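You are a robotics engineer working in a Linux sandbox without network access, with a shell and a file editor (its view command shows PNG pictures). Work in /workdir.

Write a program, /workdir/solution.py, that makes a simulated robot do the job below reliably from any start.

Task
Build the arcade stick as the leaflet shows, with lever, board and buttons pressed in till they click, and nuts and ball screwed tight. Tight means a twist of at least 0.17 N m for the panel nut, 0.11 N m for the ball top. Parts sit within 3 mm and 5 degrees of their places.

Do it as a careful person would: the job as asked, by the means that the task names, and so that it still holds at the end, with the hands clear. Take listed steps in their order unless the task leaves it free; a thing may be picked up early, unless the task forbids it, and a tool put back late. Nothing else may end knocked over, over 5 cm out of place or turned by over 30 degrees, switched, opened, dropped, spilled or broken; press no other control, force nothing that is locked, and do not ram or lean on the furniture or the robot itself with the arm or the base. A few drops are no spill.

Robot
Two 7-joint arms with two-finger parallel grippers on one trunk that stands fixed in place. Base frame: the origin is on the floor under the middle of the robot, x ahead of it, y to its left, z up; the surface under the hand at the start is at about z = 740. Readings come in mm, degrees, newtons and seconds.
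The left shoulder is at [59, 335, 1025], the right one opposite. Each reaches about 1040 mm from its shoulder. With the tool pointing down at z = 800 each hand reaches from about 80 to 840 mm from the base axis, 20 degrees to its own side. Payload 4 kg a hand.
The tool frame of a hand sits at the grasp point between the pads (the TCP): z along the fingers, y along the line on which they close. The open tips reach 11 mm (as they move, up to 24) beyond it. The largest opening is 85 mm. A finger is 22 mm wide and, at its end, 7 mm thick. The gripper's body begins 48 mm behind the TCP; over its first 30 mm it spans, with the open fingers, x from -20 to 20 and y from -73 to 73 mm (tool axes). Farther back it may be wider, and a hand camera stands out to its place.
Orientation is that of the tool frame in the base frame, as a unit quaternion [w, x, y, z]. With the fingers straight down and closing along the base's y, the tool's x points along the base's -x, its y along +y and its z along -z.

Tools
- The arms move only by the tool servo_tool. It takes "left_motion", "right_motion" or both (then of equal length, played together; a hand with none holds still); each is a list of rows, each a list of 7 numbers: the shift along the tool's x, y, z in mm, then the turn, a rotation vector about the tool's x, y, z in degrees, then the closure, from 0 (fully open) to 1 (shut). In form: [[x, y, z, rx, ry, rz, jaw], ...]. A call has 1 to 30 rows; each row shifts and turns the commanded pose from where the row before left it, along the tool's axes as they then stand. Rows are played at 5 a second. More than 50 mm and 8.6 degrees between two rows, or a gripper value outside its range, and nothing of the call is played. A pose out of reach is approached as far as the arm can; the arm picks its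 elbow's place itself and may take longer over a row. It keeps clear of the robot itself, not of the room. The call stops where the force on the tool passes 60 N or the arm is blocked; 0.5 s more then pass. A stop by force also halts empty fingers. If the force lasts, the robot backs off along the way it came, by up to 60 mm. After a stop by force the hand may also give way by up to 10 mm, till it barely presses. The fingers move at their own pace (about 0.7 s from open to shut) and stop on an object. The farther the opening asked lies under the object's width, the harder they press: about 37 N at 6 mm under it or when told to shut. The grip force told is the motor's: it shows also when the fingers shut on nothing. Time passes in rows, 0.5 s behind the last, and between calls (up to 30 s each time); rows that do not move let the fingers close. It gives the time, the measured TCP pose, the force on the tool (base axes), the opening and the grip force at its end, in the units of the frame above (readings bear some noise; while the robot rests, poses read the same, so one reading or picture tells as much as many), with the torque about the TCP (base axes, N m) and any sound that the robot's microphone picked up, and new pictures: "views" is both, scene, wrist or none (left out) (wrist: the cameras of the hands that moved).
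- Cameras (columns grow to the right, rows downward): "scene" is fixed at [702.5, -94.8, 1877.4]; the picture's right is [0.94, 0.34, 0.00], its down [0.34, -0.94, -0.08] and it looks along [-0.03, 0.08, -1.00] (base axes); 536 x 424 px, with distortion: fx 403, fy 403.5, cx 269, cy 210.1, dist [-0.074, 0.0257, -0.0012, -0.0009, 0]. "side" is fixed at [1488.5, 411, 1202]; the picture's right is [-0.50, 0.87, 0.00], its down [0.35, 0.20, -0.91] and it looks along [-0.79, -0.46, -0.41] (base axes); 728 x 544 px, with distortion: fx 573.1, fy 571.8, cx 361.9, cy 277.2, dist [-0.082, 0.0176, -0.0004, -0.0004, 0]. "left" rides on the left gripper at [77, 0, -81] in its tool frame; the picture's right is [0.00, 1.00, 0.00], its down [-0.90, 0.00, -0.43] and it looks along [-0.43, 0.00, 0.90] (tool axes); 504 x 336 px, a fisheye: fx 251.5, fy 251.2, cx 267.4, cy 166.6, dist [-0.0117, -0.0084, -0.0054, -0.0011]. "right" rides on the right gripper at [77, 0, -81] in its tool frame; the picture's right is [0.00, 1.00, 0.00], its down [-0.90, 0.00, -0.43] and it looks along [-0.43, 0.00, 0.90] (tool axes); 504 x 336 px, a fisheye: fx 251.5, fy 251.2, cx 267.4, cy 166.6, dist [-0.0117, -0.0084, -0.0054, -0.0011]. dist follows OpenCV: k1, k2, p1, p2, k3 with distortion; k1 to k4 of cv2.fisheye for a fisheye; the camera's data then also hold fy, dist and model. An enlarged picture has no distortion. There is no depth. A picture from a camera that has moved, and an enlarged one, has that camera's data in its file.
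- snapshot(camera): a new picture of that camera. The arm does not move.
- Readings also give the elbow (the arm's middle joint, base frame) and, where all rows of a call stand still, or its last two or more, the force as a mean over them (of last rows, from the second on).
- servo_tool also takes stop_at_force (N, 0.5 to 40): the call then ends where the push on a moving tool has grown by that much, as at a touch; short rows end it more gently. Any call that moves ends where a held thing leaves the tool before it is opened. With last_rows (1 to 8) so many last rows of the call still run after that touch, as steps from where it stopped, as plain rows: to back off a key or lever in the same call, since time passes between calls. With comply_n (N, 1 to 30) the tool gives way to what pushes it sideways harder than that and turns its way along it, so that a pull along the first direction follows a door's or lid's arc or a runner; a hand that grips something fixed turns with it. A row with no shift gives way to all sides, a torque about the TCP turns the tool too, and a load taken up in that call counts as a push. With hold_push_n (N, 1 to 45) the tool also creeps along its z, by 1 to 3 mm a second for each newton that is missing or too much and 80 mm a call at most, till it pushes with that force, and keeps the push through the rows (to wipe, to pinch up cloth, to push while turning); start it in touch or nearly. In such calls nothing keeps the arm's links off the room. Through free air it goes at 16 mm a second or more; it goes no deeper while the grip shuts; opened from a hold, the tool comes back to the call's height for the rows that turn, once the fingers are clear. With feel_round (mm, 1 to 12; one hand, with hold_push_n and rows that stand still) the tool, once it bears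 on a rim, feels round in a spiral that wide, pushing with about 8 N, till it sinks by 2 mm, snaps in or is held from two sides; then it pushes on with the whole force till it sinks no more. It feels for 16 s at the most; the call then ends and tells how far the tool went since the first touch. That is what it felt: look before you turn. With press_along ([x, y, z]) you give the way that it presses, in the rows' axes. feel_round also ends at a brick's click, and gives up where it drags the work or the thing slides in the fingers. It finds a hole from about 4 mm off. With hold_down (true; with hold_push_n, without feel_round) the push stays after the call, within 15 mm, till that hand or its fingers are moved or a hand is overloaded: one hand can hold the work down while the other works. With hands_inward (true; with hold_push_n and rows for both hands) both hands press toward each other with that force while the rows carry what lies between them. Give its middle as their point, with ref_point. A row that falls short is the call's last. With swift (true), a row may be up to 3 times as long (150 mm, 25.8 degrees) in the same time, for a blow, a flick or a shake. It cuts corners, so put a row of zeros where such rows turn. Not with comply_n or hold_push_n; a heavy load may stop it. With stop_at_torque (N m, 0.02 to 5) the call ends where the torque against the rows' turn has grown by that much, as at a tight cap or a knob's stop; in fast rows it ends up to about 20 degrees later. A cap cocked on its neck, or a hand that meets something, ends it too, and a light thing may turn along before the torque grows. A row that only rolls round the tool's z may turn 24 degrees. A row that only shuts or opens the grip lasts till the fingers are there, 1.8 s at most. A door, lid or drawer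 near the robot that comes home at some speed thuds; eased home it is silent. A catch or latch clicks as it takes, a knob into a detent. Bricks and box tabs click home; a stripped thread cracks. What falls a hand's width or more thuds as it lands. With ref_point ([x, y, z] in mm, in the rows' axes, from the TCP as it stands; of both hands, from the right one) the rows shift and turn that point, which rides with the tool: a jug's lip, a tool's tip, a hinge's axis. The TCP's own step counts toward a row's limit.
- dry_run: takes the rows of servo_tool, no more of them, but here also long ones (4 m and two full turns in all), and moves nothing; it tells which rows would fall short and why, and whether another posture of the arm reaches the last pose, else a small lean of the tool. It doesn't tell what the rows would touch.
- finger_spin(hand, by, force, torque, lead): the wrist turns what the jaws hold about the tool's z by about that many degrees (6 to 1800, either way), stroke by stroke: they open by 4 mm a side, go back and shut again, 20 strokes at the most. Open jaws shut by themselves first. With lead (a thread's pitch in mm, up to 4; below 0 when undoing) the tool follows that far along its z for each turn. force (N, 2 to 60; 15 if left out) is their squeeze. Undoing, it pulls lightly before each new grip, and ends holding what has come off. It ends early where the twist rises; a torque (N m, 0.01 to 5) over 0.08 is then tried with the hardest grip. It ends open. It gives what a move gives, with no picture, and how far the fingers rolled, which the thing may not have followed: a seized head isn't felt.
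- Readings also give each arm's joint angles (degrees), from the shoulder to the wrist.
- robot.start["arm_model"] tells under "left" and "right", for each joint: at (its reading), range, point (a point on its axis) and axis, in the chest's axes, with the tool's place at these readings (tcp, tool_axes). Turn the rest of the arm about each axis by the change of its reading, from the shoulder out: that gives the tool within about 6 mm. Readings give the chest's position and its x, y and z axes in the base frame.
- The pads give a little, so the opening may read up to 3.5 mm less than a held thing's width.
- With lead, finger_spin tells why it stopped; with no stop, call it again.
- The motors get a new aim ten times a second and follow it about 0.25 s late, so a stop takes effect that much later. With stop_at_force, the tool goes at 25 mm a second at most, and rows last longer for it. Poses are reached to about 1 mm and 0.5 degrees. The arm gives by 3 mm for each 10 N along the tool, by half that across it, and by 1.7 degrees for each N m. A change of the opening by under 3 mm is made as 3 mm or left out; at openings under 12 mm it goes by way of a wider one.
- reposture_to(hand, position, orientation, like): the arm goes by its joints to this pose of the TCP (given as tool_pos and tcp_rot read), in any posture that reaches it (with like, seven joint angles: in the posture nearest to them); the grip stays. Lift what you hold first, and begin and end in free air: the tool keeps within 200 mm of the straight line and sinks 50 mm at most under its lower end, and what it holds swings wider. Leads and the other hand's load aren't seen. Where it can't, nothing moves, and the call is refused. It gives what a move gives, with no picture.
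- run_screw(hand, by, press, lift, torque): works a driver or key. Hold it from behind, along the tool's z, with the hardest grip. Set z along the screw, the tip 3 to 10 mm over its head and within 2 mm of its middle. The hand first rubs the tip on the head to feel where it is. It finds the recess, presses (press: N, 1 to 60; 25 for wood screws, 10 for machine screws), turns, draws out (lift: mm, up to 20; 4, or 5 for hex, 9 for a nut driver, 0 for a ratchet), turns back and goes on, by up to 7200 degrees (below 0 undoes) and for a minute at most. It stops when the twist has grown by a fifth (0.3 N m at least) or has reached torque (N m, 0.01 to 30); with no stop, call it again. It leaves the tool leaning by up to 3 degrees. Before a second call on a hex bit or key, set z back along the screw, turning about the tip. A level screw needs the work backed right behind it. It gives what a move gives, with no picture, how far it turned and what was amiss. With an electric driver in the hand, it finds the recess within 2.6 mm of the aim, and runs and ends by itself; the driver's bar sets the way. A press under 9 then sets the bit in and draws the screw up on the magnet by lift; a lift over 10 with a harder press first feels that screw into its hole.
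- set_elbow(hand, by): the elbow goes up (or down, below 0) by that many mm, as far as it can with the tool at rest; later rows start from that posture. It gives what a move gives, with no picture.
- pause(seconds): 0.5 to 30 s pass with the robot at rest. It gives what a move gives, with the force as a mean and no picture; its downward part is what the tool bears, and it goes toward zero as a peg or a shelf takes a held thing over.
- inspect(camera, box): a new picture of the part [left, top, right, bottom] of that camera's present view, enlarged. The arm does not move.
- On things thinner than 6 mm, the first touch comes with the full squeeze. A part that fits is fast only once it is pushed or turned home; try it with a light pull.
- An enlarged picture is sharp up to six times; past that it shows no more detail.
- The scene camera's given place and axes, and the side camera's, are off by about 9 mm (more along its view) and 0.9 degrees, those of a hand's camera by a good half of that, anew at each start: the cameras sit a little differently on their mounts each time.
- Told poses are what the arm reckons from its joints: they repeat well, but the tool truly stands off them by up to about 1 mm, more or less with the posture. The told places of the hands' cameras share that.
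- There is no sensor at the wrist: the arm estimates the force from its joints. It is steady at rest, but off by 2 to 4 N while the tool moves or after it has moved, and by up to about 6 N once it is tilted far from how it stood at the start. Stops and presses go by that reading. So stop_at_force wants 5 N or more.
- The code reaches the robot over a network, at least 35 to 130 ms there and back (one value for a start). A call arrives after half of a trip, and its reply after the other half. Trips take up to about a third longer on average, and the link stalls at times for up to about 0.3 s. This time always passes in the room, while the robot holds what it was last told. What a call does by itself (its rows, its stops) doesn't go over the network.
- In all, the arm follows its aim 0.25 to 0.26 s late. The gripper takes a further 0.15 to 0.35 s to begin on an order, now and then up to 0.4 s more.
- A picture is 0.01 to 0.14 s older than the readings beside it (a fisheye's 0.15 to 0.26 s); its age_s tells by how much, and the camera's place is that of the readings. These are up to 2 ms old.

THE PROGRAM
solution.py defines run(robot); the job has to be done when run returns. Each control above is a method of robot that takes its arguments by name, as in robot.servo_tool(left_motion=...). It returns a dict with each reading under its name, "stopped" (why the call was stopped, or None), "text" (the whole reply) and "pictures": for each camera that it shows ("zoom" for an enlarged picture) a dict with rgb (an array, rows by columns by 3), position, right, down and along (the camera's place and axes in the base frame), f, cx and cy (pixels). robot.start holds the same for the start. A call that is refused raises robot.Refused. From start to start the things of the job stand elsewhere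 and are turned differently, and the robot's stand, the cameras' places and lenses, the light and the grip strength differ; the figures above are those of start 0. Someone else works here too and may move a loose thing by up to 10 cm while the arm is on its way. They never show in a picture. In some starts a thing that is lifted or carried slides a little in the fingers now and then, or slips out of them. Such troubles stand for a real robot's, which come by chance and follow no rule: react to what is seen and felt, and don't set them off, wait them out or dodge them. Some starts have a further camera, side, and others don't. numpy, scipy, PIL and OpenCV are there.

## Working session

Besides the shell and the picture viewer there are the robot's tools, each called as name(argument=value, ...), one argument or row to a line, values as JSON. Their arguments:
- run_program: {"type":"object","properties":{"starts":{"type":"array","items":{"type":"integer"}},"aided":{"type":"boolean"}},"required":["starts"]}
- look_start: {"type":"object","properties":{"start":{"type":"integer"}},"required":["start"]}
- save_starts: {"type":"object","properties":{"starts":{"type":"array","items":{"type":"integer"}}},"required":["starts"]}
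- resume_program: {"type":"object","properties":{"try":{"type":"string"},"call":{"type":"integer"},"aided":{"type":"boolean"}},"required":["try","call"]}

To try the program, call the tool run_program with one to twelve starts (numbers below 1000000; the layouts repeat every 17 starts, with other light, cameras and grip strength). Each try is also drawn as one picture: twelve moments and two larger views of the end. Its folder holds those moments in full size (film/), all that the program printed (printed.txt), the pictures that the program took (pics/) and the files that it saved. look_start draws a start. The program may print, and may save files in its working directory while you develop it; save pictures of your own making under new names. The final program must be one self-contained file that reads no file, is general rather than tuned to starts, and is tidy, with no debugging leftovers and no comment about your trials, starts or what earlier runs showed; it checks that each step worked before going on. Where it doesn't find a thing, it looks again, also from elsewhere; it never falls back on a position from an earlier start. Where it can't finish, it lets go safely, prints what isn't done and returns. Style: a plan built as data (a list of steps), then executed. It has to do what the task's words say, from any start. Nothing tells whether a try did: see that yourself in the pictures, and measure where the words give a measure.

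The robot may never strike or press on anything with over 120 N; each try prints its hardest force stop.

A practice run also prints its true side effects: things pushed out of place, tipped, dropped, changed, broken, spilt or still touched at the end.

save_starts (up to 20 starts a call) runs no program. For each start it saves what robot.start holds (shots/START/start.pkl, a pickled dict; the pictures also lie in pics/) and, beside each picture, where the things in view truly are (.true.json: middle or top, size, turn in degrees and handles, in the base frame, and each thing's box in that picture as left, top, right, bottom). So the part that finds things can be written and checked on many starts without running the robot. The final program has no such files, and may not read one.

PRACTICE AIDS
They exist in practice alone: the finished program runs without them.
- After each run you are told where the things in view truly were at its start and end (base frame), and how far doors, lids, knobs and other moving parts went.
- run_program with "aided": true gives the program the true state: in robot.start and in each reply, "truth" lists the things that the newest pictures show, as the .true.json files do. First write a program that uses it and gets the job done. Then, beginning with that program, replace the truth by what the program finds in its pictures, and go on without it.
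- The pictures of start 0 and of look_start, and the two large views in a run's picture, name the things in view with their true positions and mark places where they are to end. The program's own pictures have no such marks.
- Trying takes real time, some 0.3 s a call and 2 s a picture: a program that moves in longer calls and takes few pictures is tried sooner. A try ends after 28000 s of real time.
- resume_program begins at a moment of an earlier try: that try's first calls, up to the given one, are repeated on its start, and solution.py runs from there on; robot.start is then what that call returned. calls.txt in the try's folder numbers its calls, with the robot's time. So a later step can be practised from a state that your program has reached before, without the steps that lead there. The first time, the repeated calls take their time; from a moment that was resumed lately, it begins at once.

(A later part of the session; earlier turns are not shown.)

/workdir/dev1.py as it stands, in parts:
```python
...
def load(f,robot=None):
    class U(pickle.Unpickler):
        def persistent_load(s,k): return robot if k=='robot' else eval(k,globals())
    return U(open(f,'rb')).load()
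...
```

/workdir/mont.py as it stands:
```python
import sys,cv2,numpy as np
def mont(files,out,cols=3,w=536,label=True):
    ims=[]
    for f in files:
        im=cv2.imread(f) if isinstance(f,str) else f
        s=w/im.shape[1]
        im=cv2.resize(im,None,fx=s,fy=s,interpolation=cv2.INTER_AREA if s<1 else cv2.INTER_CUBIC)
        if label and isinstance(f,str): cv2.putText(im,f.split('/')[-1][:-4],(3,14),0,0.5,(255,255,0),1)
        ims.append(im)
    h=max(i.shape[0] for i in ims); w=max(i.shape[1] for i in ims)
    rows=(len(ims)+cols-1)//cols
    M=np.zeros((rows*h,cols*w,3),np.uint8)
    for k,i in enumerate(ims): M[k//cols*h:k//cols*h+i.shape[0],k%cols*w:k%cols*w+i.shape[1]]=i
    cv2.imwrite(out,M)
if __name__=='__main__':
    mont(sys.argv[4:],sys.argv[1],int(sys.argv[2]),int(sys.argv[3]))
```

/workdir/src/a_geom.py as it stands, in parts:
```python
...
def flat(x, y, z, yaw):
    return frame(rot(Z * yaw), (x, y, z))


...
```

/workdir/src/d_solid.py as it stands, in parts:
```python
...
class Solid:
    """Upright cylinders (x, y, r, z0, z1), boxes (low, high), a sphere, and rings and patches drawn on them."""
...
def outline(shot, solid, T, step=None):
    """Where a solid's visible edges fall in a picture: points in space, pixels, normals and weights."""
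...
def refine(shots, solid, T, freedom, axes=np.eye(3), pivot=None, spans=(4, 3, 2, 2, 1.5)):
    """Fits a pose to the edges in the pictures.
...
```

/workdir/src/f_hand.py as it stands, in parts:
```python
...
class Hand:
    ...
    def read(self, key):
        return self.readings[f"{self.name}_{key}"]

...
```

```bash
cd /workdir && ls runs | tail -2; ./lg 016 'took lever' 230 | tail -42
```

```text
015_start3
016_start3
174 t332.6 R [270, 630, 1110] -> l [269.6,629.8,1110.2] F[0.9,-0.5,-0.3] w66.3 g0.1 q[-54,7,1,87,0,86,1]  
175 t335.8 R [616.7, -366.8, 1047.6] -> r [616.6,-366.5,1047.5] F[0,-1.8,0.5] w65.6 g0.0 q[-4,33,-1,60,0,84,6]  
176 t338.9 R [533.3, 189.1, 913.7] -> r [533.2,189.6,912.8] F[3.3,0.4,0.2] w65.6 g0.0 q[48,60,0,33,0,82,12]  
177 t339.9 R [525, 180, 852.9] -> r [525.4,179.8,852.8] F[2.3,0.6,1.7] w65.6 g0.2 q[47,64,0,34,0,82,12]  
## locate lever 0.80 [-1.88 -1.62 0. ] 0.69 v003
181 t343.4 S 1r[0,0,0,0,0,0]j0.22 -> r [524.8,180.5,852.5] F[2.1,0.4,1.8] w66.3 g0.1  
182 t344.5 S 3r[-2.3,-0.8,40,0,0,-0.7]j0.22 -> r [523.3,178.8,813.5] F[1.2,2.2,1.3] w66.3 g0.0  
183 t346.5 S 7r[0,0,30,0,0,0]j0.22 saf=12 -> r [523,178.2,782.4] F[1.9,-0.4,1.7] w66.3 g0.0  
184 t347.8 S 1r[0,0,0,0,0,0]j0.48 -> r [523.1,178.1,782.7] F[1.7,-1.2,2.5] w52.0 g31.3  
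185 t349.5 S 6r[0,0,-70,0,0,0]j0.48 -> r [523.2,177.9,852.6] F[1.8,-1.5,-1] w52.0 g31.0  
## took lever 52.00 52
186 t353.8 R [681.3, -94.5, 920.2] -> r [681.3,-95,919.9] F[1.5,1.1,0.6] w52.0 g30.5 q[21,52,0,49,0,75,81]  
187 t354.7 R [670.4, -98.7, 862.7] -> r [669.7,-98.6,862.2] F[0.7,-0.9,-1.8] w52.0 g30.5 q[21,56,0,49,0,74,82]  
188 t355.9 S 3r[-55,-0,0,0,0,0]j0.48 -> r [681.9,-151.6,862.1] F[1.8,-0.5,-1.3] w52.0 g30.2  
189 t356.6 S 1r[0,0,0,0,0,0]j0.48 -> r [682,-152.2,862.5] F[2.7,0,-0.9] w52.0 g30.6  
## case [627.86 -25.16 740. ] 101.60 0.52 v004
191 t357.5 S 1r[0,0,0,0,0,0]j0.48 -> r [682,-152.1,862.6] F[2.7,0.2,-0.7] w52.0 g31.3  
## case [622.86 -24.09 740. ] 101.67 0.24 v005
193 t359.6 S 3r[55,0,-0,0,0,0]j0.48 -> r [670.1,-99.1,862.6] F[0.6,0.4,-0.5] w52.0 g30.4  
194 t368.9 R [670.4, -98.7, 862.7] -> r [670.6,-98.4,863.1] F[1,1.2,0.3] w52.0 g30.2 q[21,56,0,49,0,75,-88]  
195 t370.2 S 3r[-55,0,0,0,0,0]j0.48 -> r [650.2,-48,863.6] F[1.7,0.5,-0.8] w52.0 g30.9  
196 t370.9 S 1r[0,0,0,0,0,0]j0.48 -> r [650.2,-48.1,863.5] F[1.7,0.5,-1] w52.0 g31.3  
## case [628.27 -26.58 740. ] 101.86 0.70 v006
198 t371.9 S 1r[0,0,0,0,0,0]j0.48 -> r [650.2,-48.1,863.5] F[1.8,0.6,-1] w52.0 g30.5  
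## case [622.  -27.55 740. ] 101.99 0.30 v007
200 t374.1 S 3r[55,0,0,0,0,0]j0.48 -> r [670.7,-97.9,863.6] F[0.6,0.4,0.3] w52.0 g30.0  
201 t384.1 R [670.4, -98.7, 862.7] -> r [670.7,-98.8,863] F[1.9,-0.1,1] w52.0 g30.6 q[21,57,1,49,0,75,82]  
## [623.25 -27.07 737.99] 101.69
202 t385.1 S 1r[0,0,0,0,0,0]j0.48 -> r [670.6,-98.6,863] F[1.7,-0.1,1.2] w52.0 g30.7  
## load lever [0.87 0.87 0.86] [-0.01 0.14 0.24] [ 0.27 0.11 -0.02] v008
## goal [ 663.46 -102.74 790.69]
## checkpoint c3 203
204 t386.9 S 5r[-2.5,-7.4,62,0,0,0.7]j0.48 -> r [663,-103,800.7] F[-0.5,0.3,-1.9] w52.0 g30.4  
205 t388.5 S 7r[0,0,11,0,0,0]j0.48 saf=8 -> r [663.3,-103.1,797.9] F[0.8,-1.3,0.9] w52.0 g31.1 STOP stopped in row 6 (right hand): the force on the tool changed by as much as was asked; the commanded pose now lies on the row's lin
206 t390.7 S 8r[0,0,0,0,0,0]j0.48 hold_push_n=15 -> r [664.3,-102.9,797.8] F[0.4,-0.4,12.9] w52.0 g30.9  
207 t392.8 S 8r[0,0,0,0,0,0]j0.48 hold_push_n=30 -> r [666.4,-102.3,794] F[-3,-2.3,27.6] w52.4 g32.4  
208 t394.9 S 8r[0,0,0,0,0,0]j0.48 hold_push_n=45 -> r [669.1,-102.4,788.7] F[-11.3,-6,44.4] w53.7 g35.4  
209 t396.1 S 1r[0,0,0,0,0,0]j0.22 -> r [672.1,-101,789.3] F[-7.8,-5,41.3] w65.6 g0.0  
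210 t397.6 S 4r[-0,0,-70,0,0,0]j0.22 -> r [663.4,-102.8,825.4] F[0.7,-0.2,0.6] w65.6 g0.0  
211 t398.3 S 1r[0,0,0,0,0,0]j0.22 -> r [663.3,-102.8,825.1] F[0.8,-0.2,0.8] w65.6 g0.1  
## done v009
## checkpoint c4 212
```

```bash
cd /workdir && python mont.py tmp/a.png 3 480 runs/016_start3/v00[4-9].jpg
```

```text
(no output)
```

View /workdir/tmp/a.png

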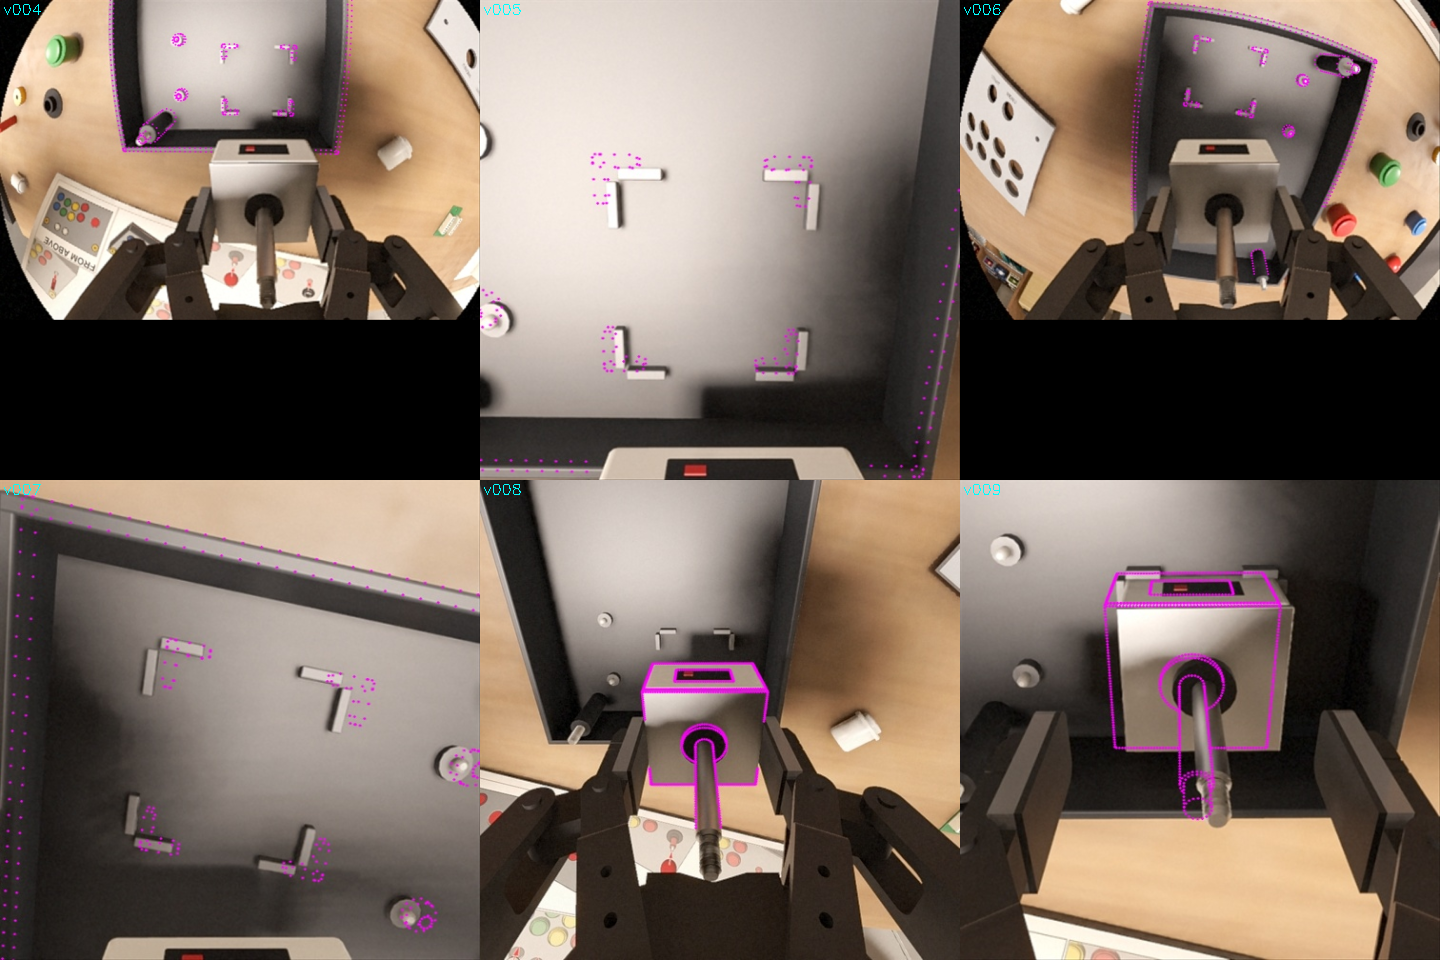

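```bash
cd /workdir && grep -i -E "sound|click|heard" runs/016_start3/log.txt runs/016_start3/printed.txt | cut -c1-400 | head; grep "^208" runs/016_start3/log.txt; cat > tmp/t1.py <<'E'
exec(open('dev1.py').read())
from mont import mont
S=[load(f'runs/016_start3/v00{i}.pkl')[0] for i in(4,5,6,7)]
def make(p):
    lx,ly,d,th,a,b,fl,top,W,H,wall,rim=p
    ribs=[box(*size,fl,top,np.add((lx,ly),np.multiply(at,(i,j)))) for i in(-1,1) for j in(-1,1) for size,at in((((b-a)/2,th/2),((a+b)/2,d+th/2)),((th/2,(b-a)/2),(d+th/2,(a+b)/2)))]
    return Solid([],ribs+[box(W,wall/2,0,rim,(0,s*(H-wall/2))) for s in(-1,1)]+[box(wall/2,H,0,rim,(s*(W-wall/2),0)) for s in(-1,1)]+[box(W,H,0,fl)])
T=flat(628.1,-25.9,740,101.7)
p=[-82,-24,26.4,3,14,26,9,15,130,85,3,52]
M=make(p);T=refine(S,M,T,[1,1,.01,0,0,.5],spans=(2,2));print(T[:3,3])
ims=[]
for s in S[1::2]:
    im=np.clip(255*(s.rgb/255)**.6,0,255).astype(np.uint8)[...,::-1];im=cv2.resize(im,None,fx=2.4,fy=2.4,interpolation=cv2.INTER_CUBIC)
    for q in (outline(s,M,T,1.)[1]+.5)*2.4-.5: cv2.circle(im,tuple((q*16).round().astype(int).tolist()),10,(255,0,255),-1,cv2.LINE_AA,4)
    ims.append(im)
mont(ims,'tmp/a.png',2,800)
E
python tmp/t1.py
```

```text
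208 t394.9 servo_tool right=8r[0.0,0.0,0.0,0.0,0.0,0.0]j0.48 hold_push_n=45 -> r [669.1,-102.4,788.7] F[-11.3,-6.0,44.4] M[-0.72,-0.56,-0.08] w53.7 g35.4  Traceback (most recent call last):
  File "/workdir/tmp/t1.py", line 3, in <module>
    S=[load(f'runs/016_start3/v00{i}.pkl')[0] for i in(4,5,6,7)]
       ~~~~^^^^^^^^^^^^^^^^^^^^^^^^^^^^^^^
  File "<string>", line 58, in load
  File "<string>", line 57, in persistent_load
  File "<string>", line 1, in <module>
NameError: name 'FULL' is not defined
```

View /workdir/tmp/a.png

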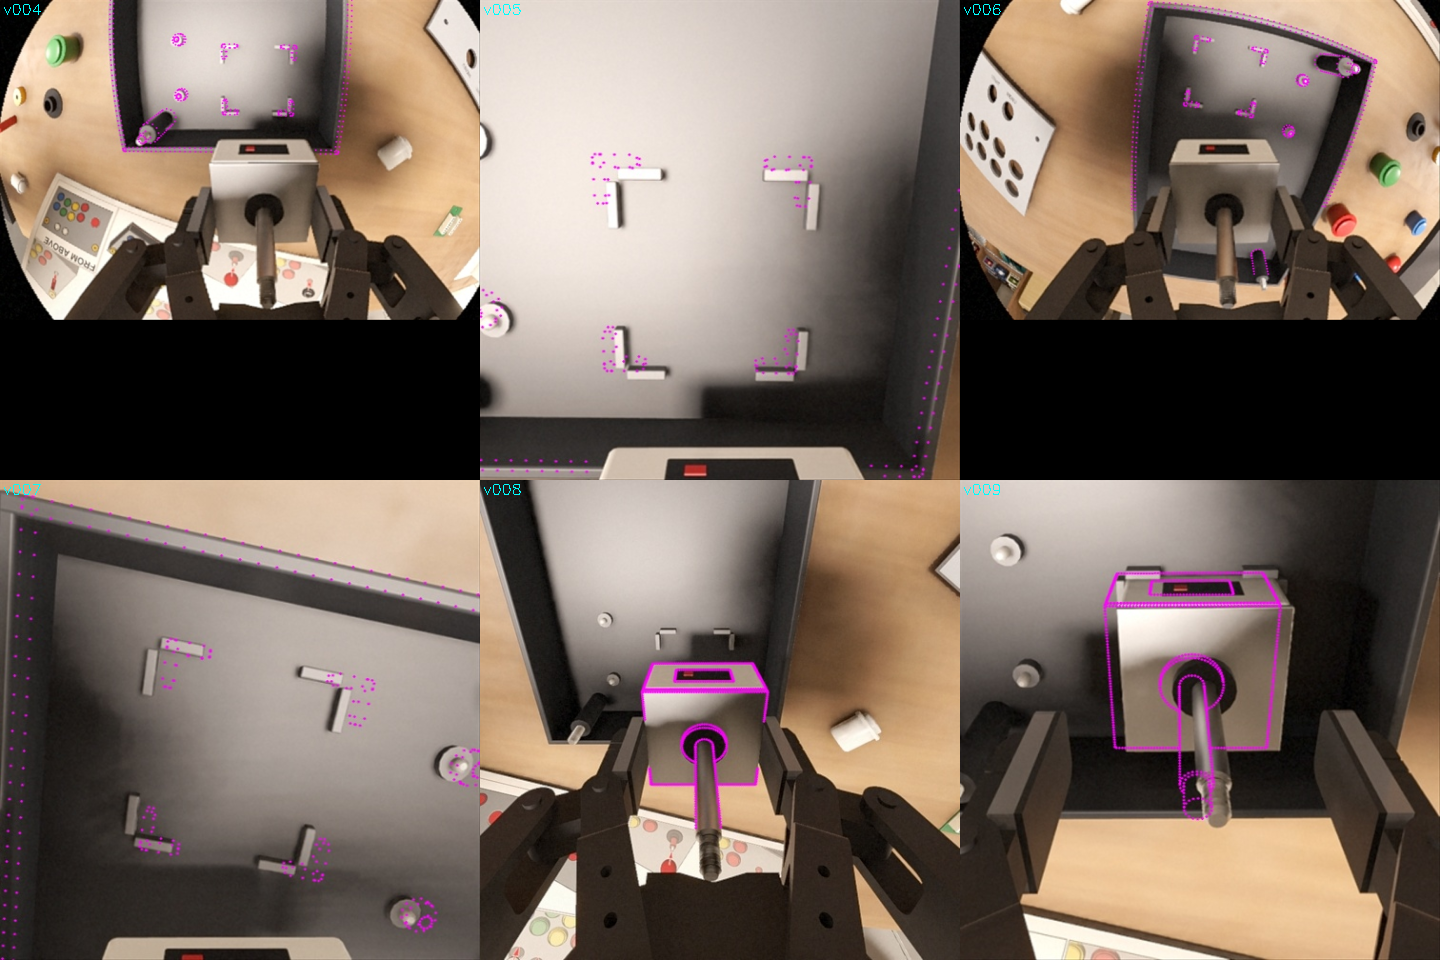

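```bash
cd /workdir && ls && wc -l src/*.py && cat src/a_geom.py src/b_kin.py
```

```text
all.txt
dev0.py
dev1.py
devlib.py
lg
mont.py
pics
runs
shots
solution.py
src
start0
tmp
   93 src/a_geom.py
   83 src/b_kin.py
  134 src/c_shot.py
  219 src/d_solid.py
  127 src/e_parts.py
  218 src/f_hand.py
  147 src/g_sight.py
  144 src/h_bench.py
  172 src/i_carry.py
 1337 total
ctx3: src/h_bench.py (calibration, locate, check_load), src/i_carry.py (holds, stage, slide). ./lg RUN PATTERN = compact log. dev1: trace(), check(b,name), resume(robot,pkl,cls), fake_bench(s,cls), plot(b)
Arm follows COMMANDED pose within ~0.4 mm (stiction noise), corrections from measured pose overshoot -> track commanded pose.
import collections
import functools
import itertools
import math

import cv2
import numpy as np
from scipy.optimize import least_squares
from scipy.spatial.transform import Rotation

# ---------------------------------------------------------------- geometry

X, Y, Z = np.eye(3)


def unit(v):
    v = np.asarray(v, float)
    return v / (np.sqrt((v * v).sum(-1, keepdims=True)) + 1e-12)


def wrap(deg, period=360.0):
    return (deg + period / 2) % period - period / 2


def heading(deg):
    return np.array([math.cos(math.radians(deg)), math.sin(math.radians(deg)), 0.0])


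def bearing(v):
    return math.degrees(math.atan2(v[1], v[0]))


def rot(vec_deg):
    return cv2.Rodrigues(np.radians(np.asarray(vec_deg, float)))[0]


def rotvec(R):
    return np.degrees(Rotation.from_matrix(R[:3, :3]).as_rotvec())


def frame(R=np.eye(3), p=(0, 0, 0)):
    T = np.eye(4)
    T[:3, :3], T[:3, 3] = R, p
    return T


def flat(x, y, z, yaw):
    return frame(rot(Z * yaw), (x, y, z))


def inverse(T):
    return frame(T[:3, :3].T, -T[:3, :3].T @ T[:3, 3])


def apply(T, P):
    return np.asarray(P, float) @ T[:3, :3].T + T[:3, 3]


def shifted(T, d):
    return frame(T[:3, :3], T[:3, 3] + d)


def backed(T, mm):
    return shifted(T, -mm * T[:3, 2])


def turned(T, vec_deg, pivot):
    R = rot(vec_deg)
    return frame(R @ T[:3, :3], pivot + R @ (T[:3, 3] - pivot))


def tool_pose(p, yaw, lean=0.0):
    """Fingers down with the camera towards yaw; lean swings the fingers towards the camera's side."""
    x = heading(yaw)
    return frame(np.column_stack([x, np.cross(-Z, x), -Z]) @ rot(Y * lean), p)


def between(A, B, s):
    R = A[:3, :3] @ rot(s * rotvec(A[:3, :3].T @ B[:3, :3]))
    return frame(R, A[:3, 3] + s * (B[:3, 3] - A[:3, 3]))


def gap(A, B):
    return np.linalg.norm(A[:3, 3] - B[:3, 3]), np.linalg.norm(rotvec(A[:3, :3].T @ B[:3, :3]))


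def glide(A, B, steps, laps=0):
    """Poses from A to B: a straight line, the shortest swing of the fingers, and a roll with extra laps."""
    axis = np.cross(A[:3, 2], B[:3, 2])
    swing = unit(axis) * math.degrees(math.atan2(np.linalg.norm(axis), A[:3, 2] @ B[:3, 2]))
    roll = rotvec((rot(swing) @ A[:3, :3]).T @ B[:3, :3])[2] + 360 * laps
    return [frame(rot(swing * s) @ A[:3, :3] @ rot(Z * roll * s), A[:3, 3] + s * (B[:3, 3] - A[:3, 3]))
            for s in np.arange(1, steps + 1) / steps]


# ---------------------------------------------------------------- arm kinematics

WRIST = 309.5
SWIVELS = (0, -25, 25, -55, 55, -90, 90)


class Kinematics:
    """One arm as a chain of axes, from the model that the robot tells at the start."""

    def __init__(self, model, chest):
        self.zero = np.array(model["at"], float)
        self.low, self.high = np.array(model["range"], float).T
        self.points = apply(chest, model["point"])
        self.axes = unit(model["axis"]) @ chest[:3, :3].T
        u, _, vt = np.linalg.svd(np.array(model["tool_axes"], float).T)
        self.home = chest @ frame(u @ vt, model["tcp"])
        self.cross = np.array([np.cross(np.eye(3), a) for a in self.axes])
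        self.square = self.cross @ self.cross
        self.shoulder = self.points[1]
        self.senses = np.sign(self.chain(np.zeros(7))[2][0, :, 2])
        self.roll_sense = np.sign(self.axes[6] @ self.home[:3, 2])

    def chain(self, Q):
        """Tool poses, joint points and joint axes for a batch of postures."""
        a = np.radians(np.atleast_2d(Q) - self.zero)[..., None, None]
        steps = np.eye(3) + np.sin(a) * self.cross + (1 - np.cos(a)) * self.square
        n = len(a)
        R, p = np.tile(np.eye(3), (n, 1, 1)), np.zeros((n, 3))
        points, axes = np.empty((n, 7, 3)), np.empty((n, 7, 3))
        for j in range(7):
            points[:, j], axes[:, j] = R @ self.points[j] + p, R @ self.axes[j]
            R = R @ steps[:, j]
            p = points[:, j] - R @ self.points[j]
        T = np.tile(np.eye(4), (n, 1, 1))
        T[:, :3, :3], T[:, :3, 3] = R @ self.home[:3, :3], R @ self.home[:3, 3] + p
        return T, points, axes

    def solve(self, goals, seeds, rounds=25):
        """Damped least squares from each seed; gives the postures and which of them reach their goal."""
        Q = np.array(np.atleast_2d(seeds), float)
        goals = np.broadcast_to(goals, (len(Q), 4, 4))
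        miss = np.full(len(Q), np.inf)
        for _ in range(rounds):
            live = np.flatnonzero(miss > 0.2)
            if not len(live):
                break
            T, points, axes = self.chain(Q[live])
            turn = Rotation.from_matrix(goals[live, :3, :3] @ T[:, :3, :3].transpose(0, 2, 1)).as_rotvec()
            error = np.hstack([goals[live, :3, 3] - T[:, :3, 3], 250 * turn])
            miss[live] = np.linalg.norm(error, axis=1)
            J = np.concatenate([np.cross(axes, T[:, None, :3, 3] - points), 250 * axes], 2)
            damping = (20 + 8 * miss[live])[:, None, None] * np.eye(6)
            step = np.degrees(J @ np.linalg.solve(J.transpose(0, 2, 1) @ J + damping, error[..., None]))[..., 0]
            Q[live] += step / np.maximum(1, np.abs(step).max(1, keepdims=True) / 25)
            Q[live, 3] = np.maximum(Q[live, 3], 3)
        return Q, miss < 1.0

    def slack(self, Q):
        """Degrees left to the nearest joint limit."""
        return np.minimum(Q - self.low, self.high - Q).min(-1)

    def span(self, goals):
        """Distance from the shoulder to the wrist."""
        return np.linalg.norm(goals[..., :3, 3] - WRIST * goals[..., :3, 2] - self.shoulder, axis=-1)

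    def postures(self, goals):
        """For each goal, postures with the elbow swung to several sides: (goal's index, posture) arrays."""
        index = np.repeat(np.arange(len(goals)), len(SWIVELS))
        goals = goals[index]
        Q = np.tile([0.0, 50, 0, 70, 0, 60, 0], (len(index), 1))
        Q[:, 2] = np.resize(SWIVELS, len(Q))
        Q[:, 4] = -0.7 * Q[:, 2]
        have = self.chain(Q)[1][:, 5] - self.shoulder
        want = goals[:, :3, 3] - WRIST * goals[:, :3, 2] - self.shoulder
        Q[:, 0] = self.senses[0] * np.degrees(np.arctan2(want[:, 1], want[:, 0]) - np.arctan2(have[:, 1], have[:, 0]))
        rest = self.chain(Q)[0][:, :3, :3].transpose(0, 2, 1) @ goals[:, :3, :3]
        Q[:, 6] = self.senses[6] * np.degrees(np.arctan2(rest[:, 1, 0] - rest[:, 0, 1], rest[:, 0, 0] + rest[:, 1, 1]))
        Q, reached = self.solve(goals, Q, 35)
        Q = wrap(Q)
        keep = reached & (self.slack(Q) > 6) & (Q[:, 1] > -25)
        return index[keep], Q[keep]
```

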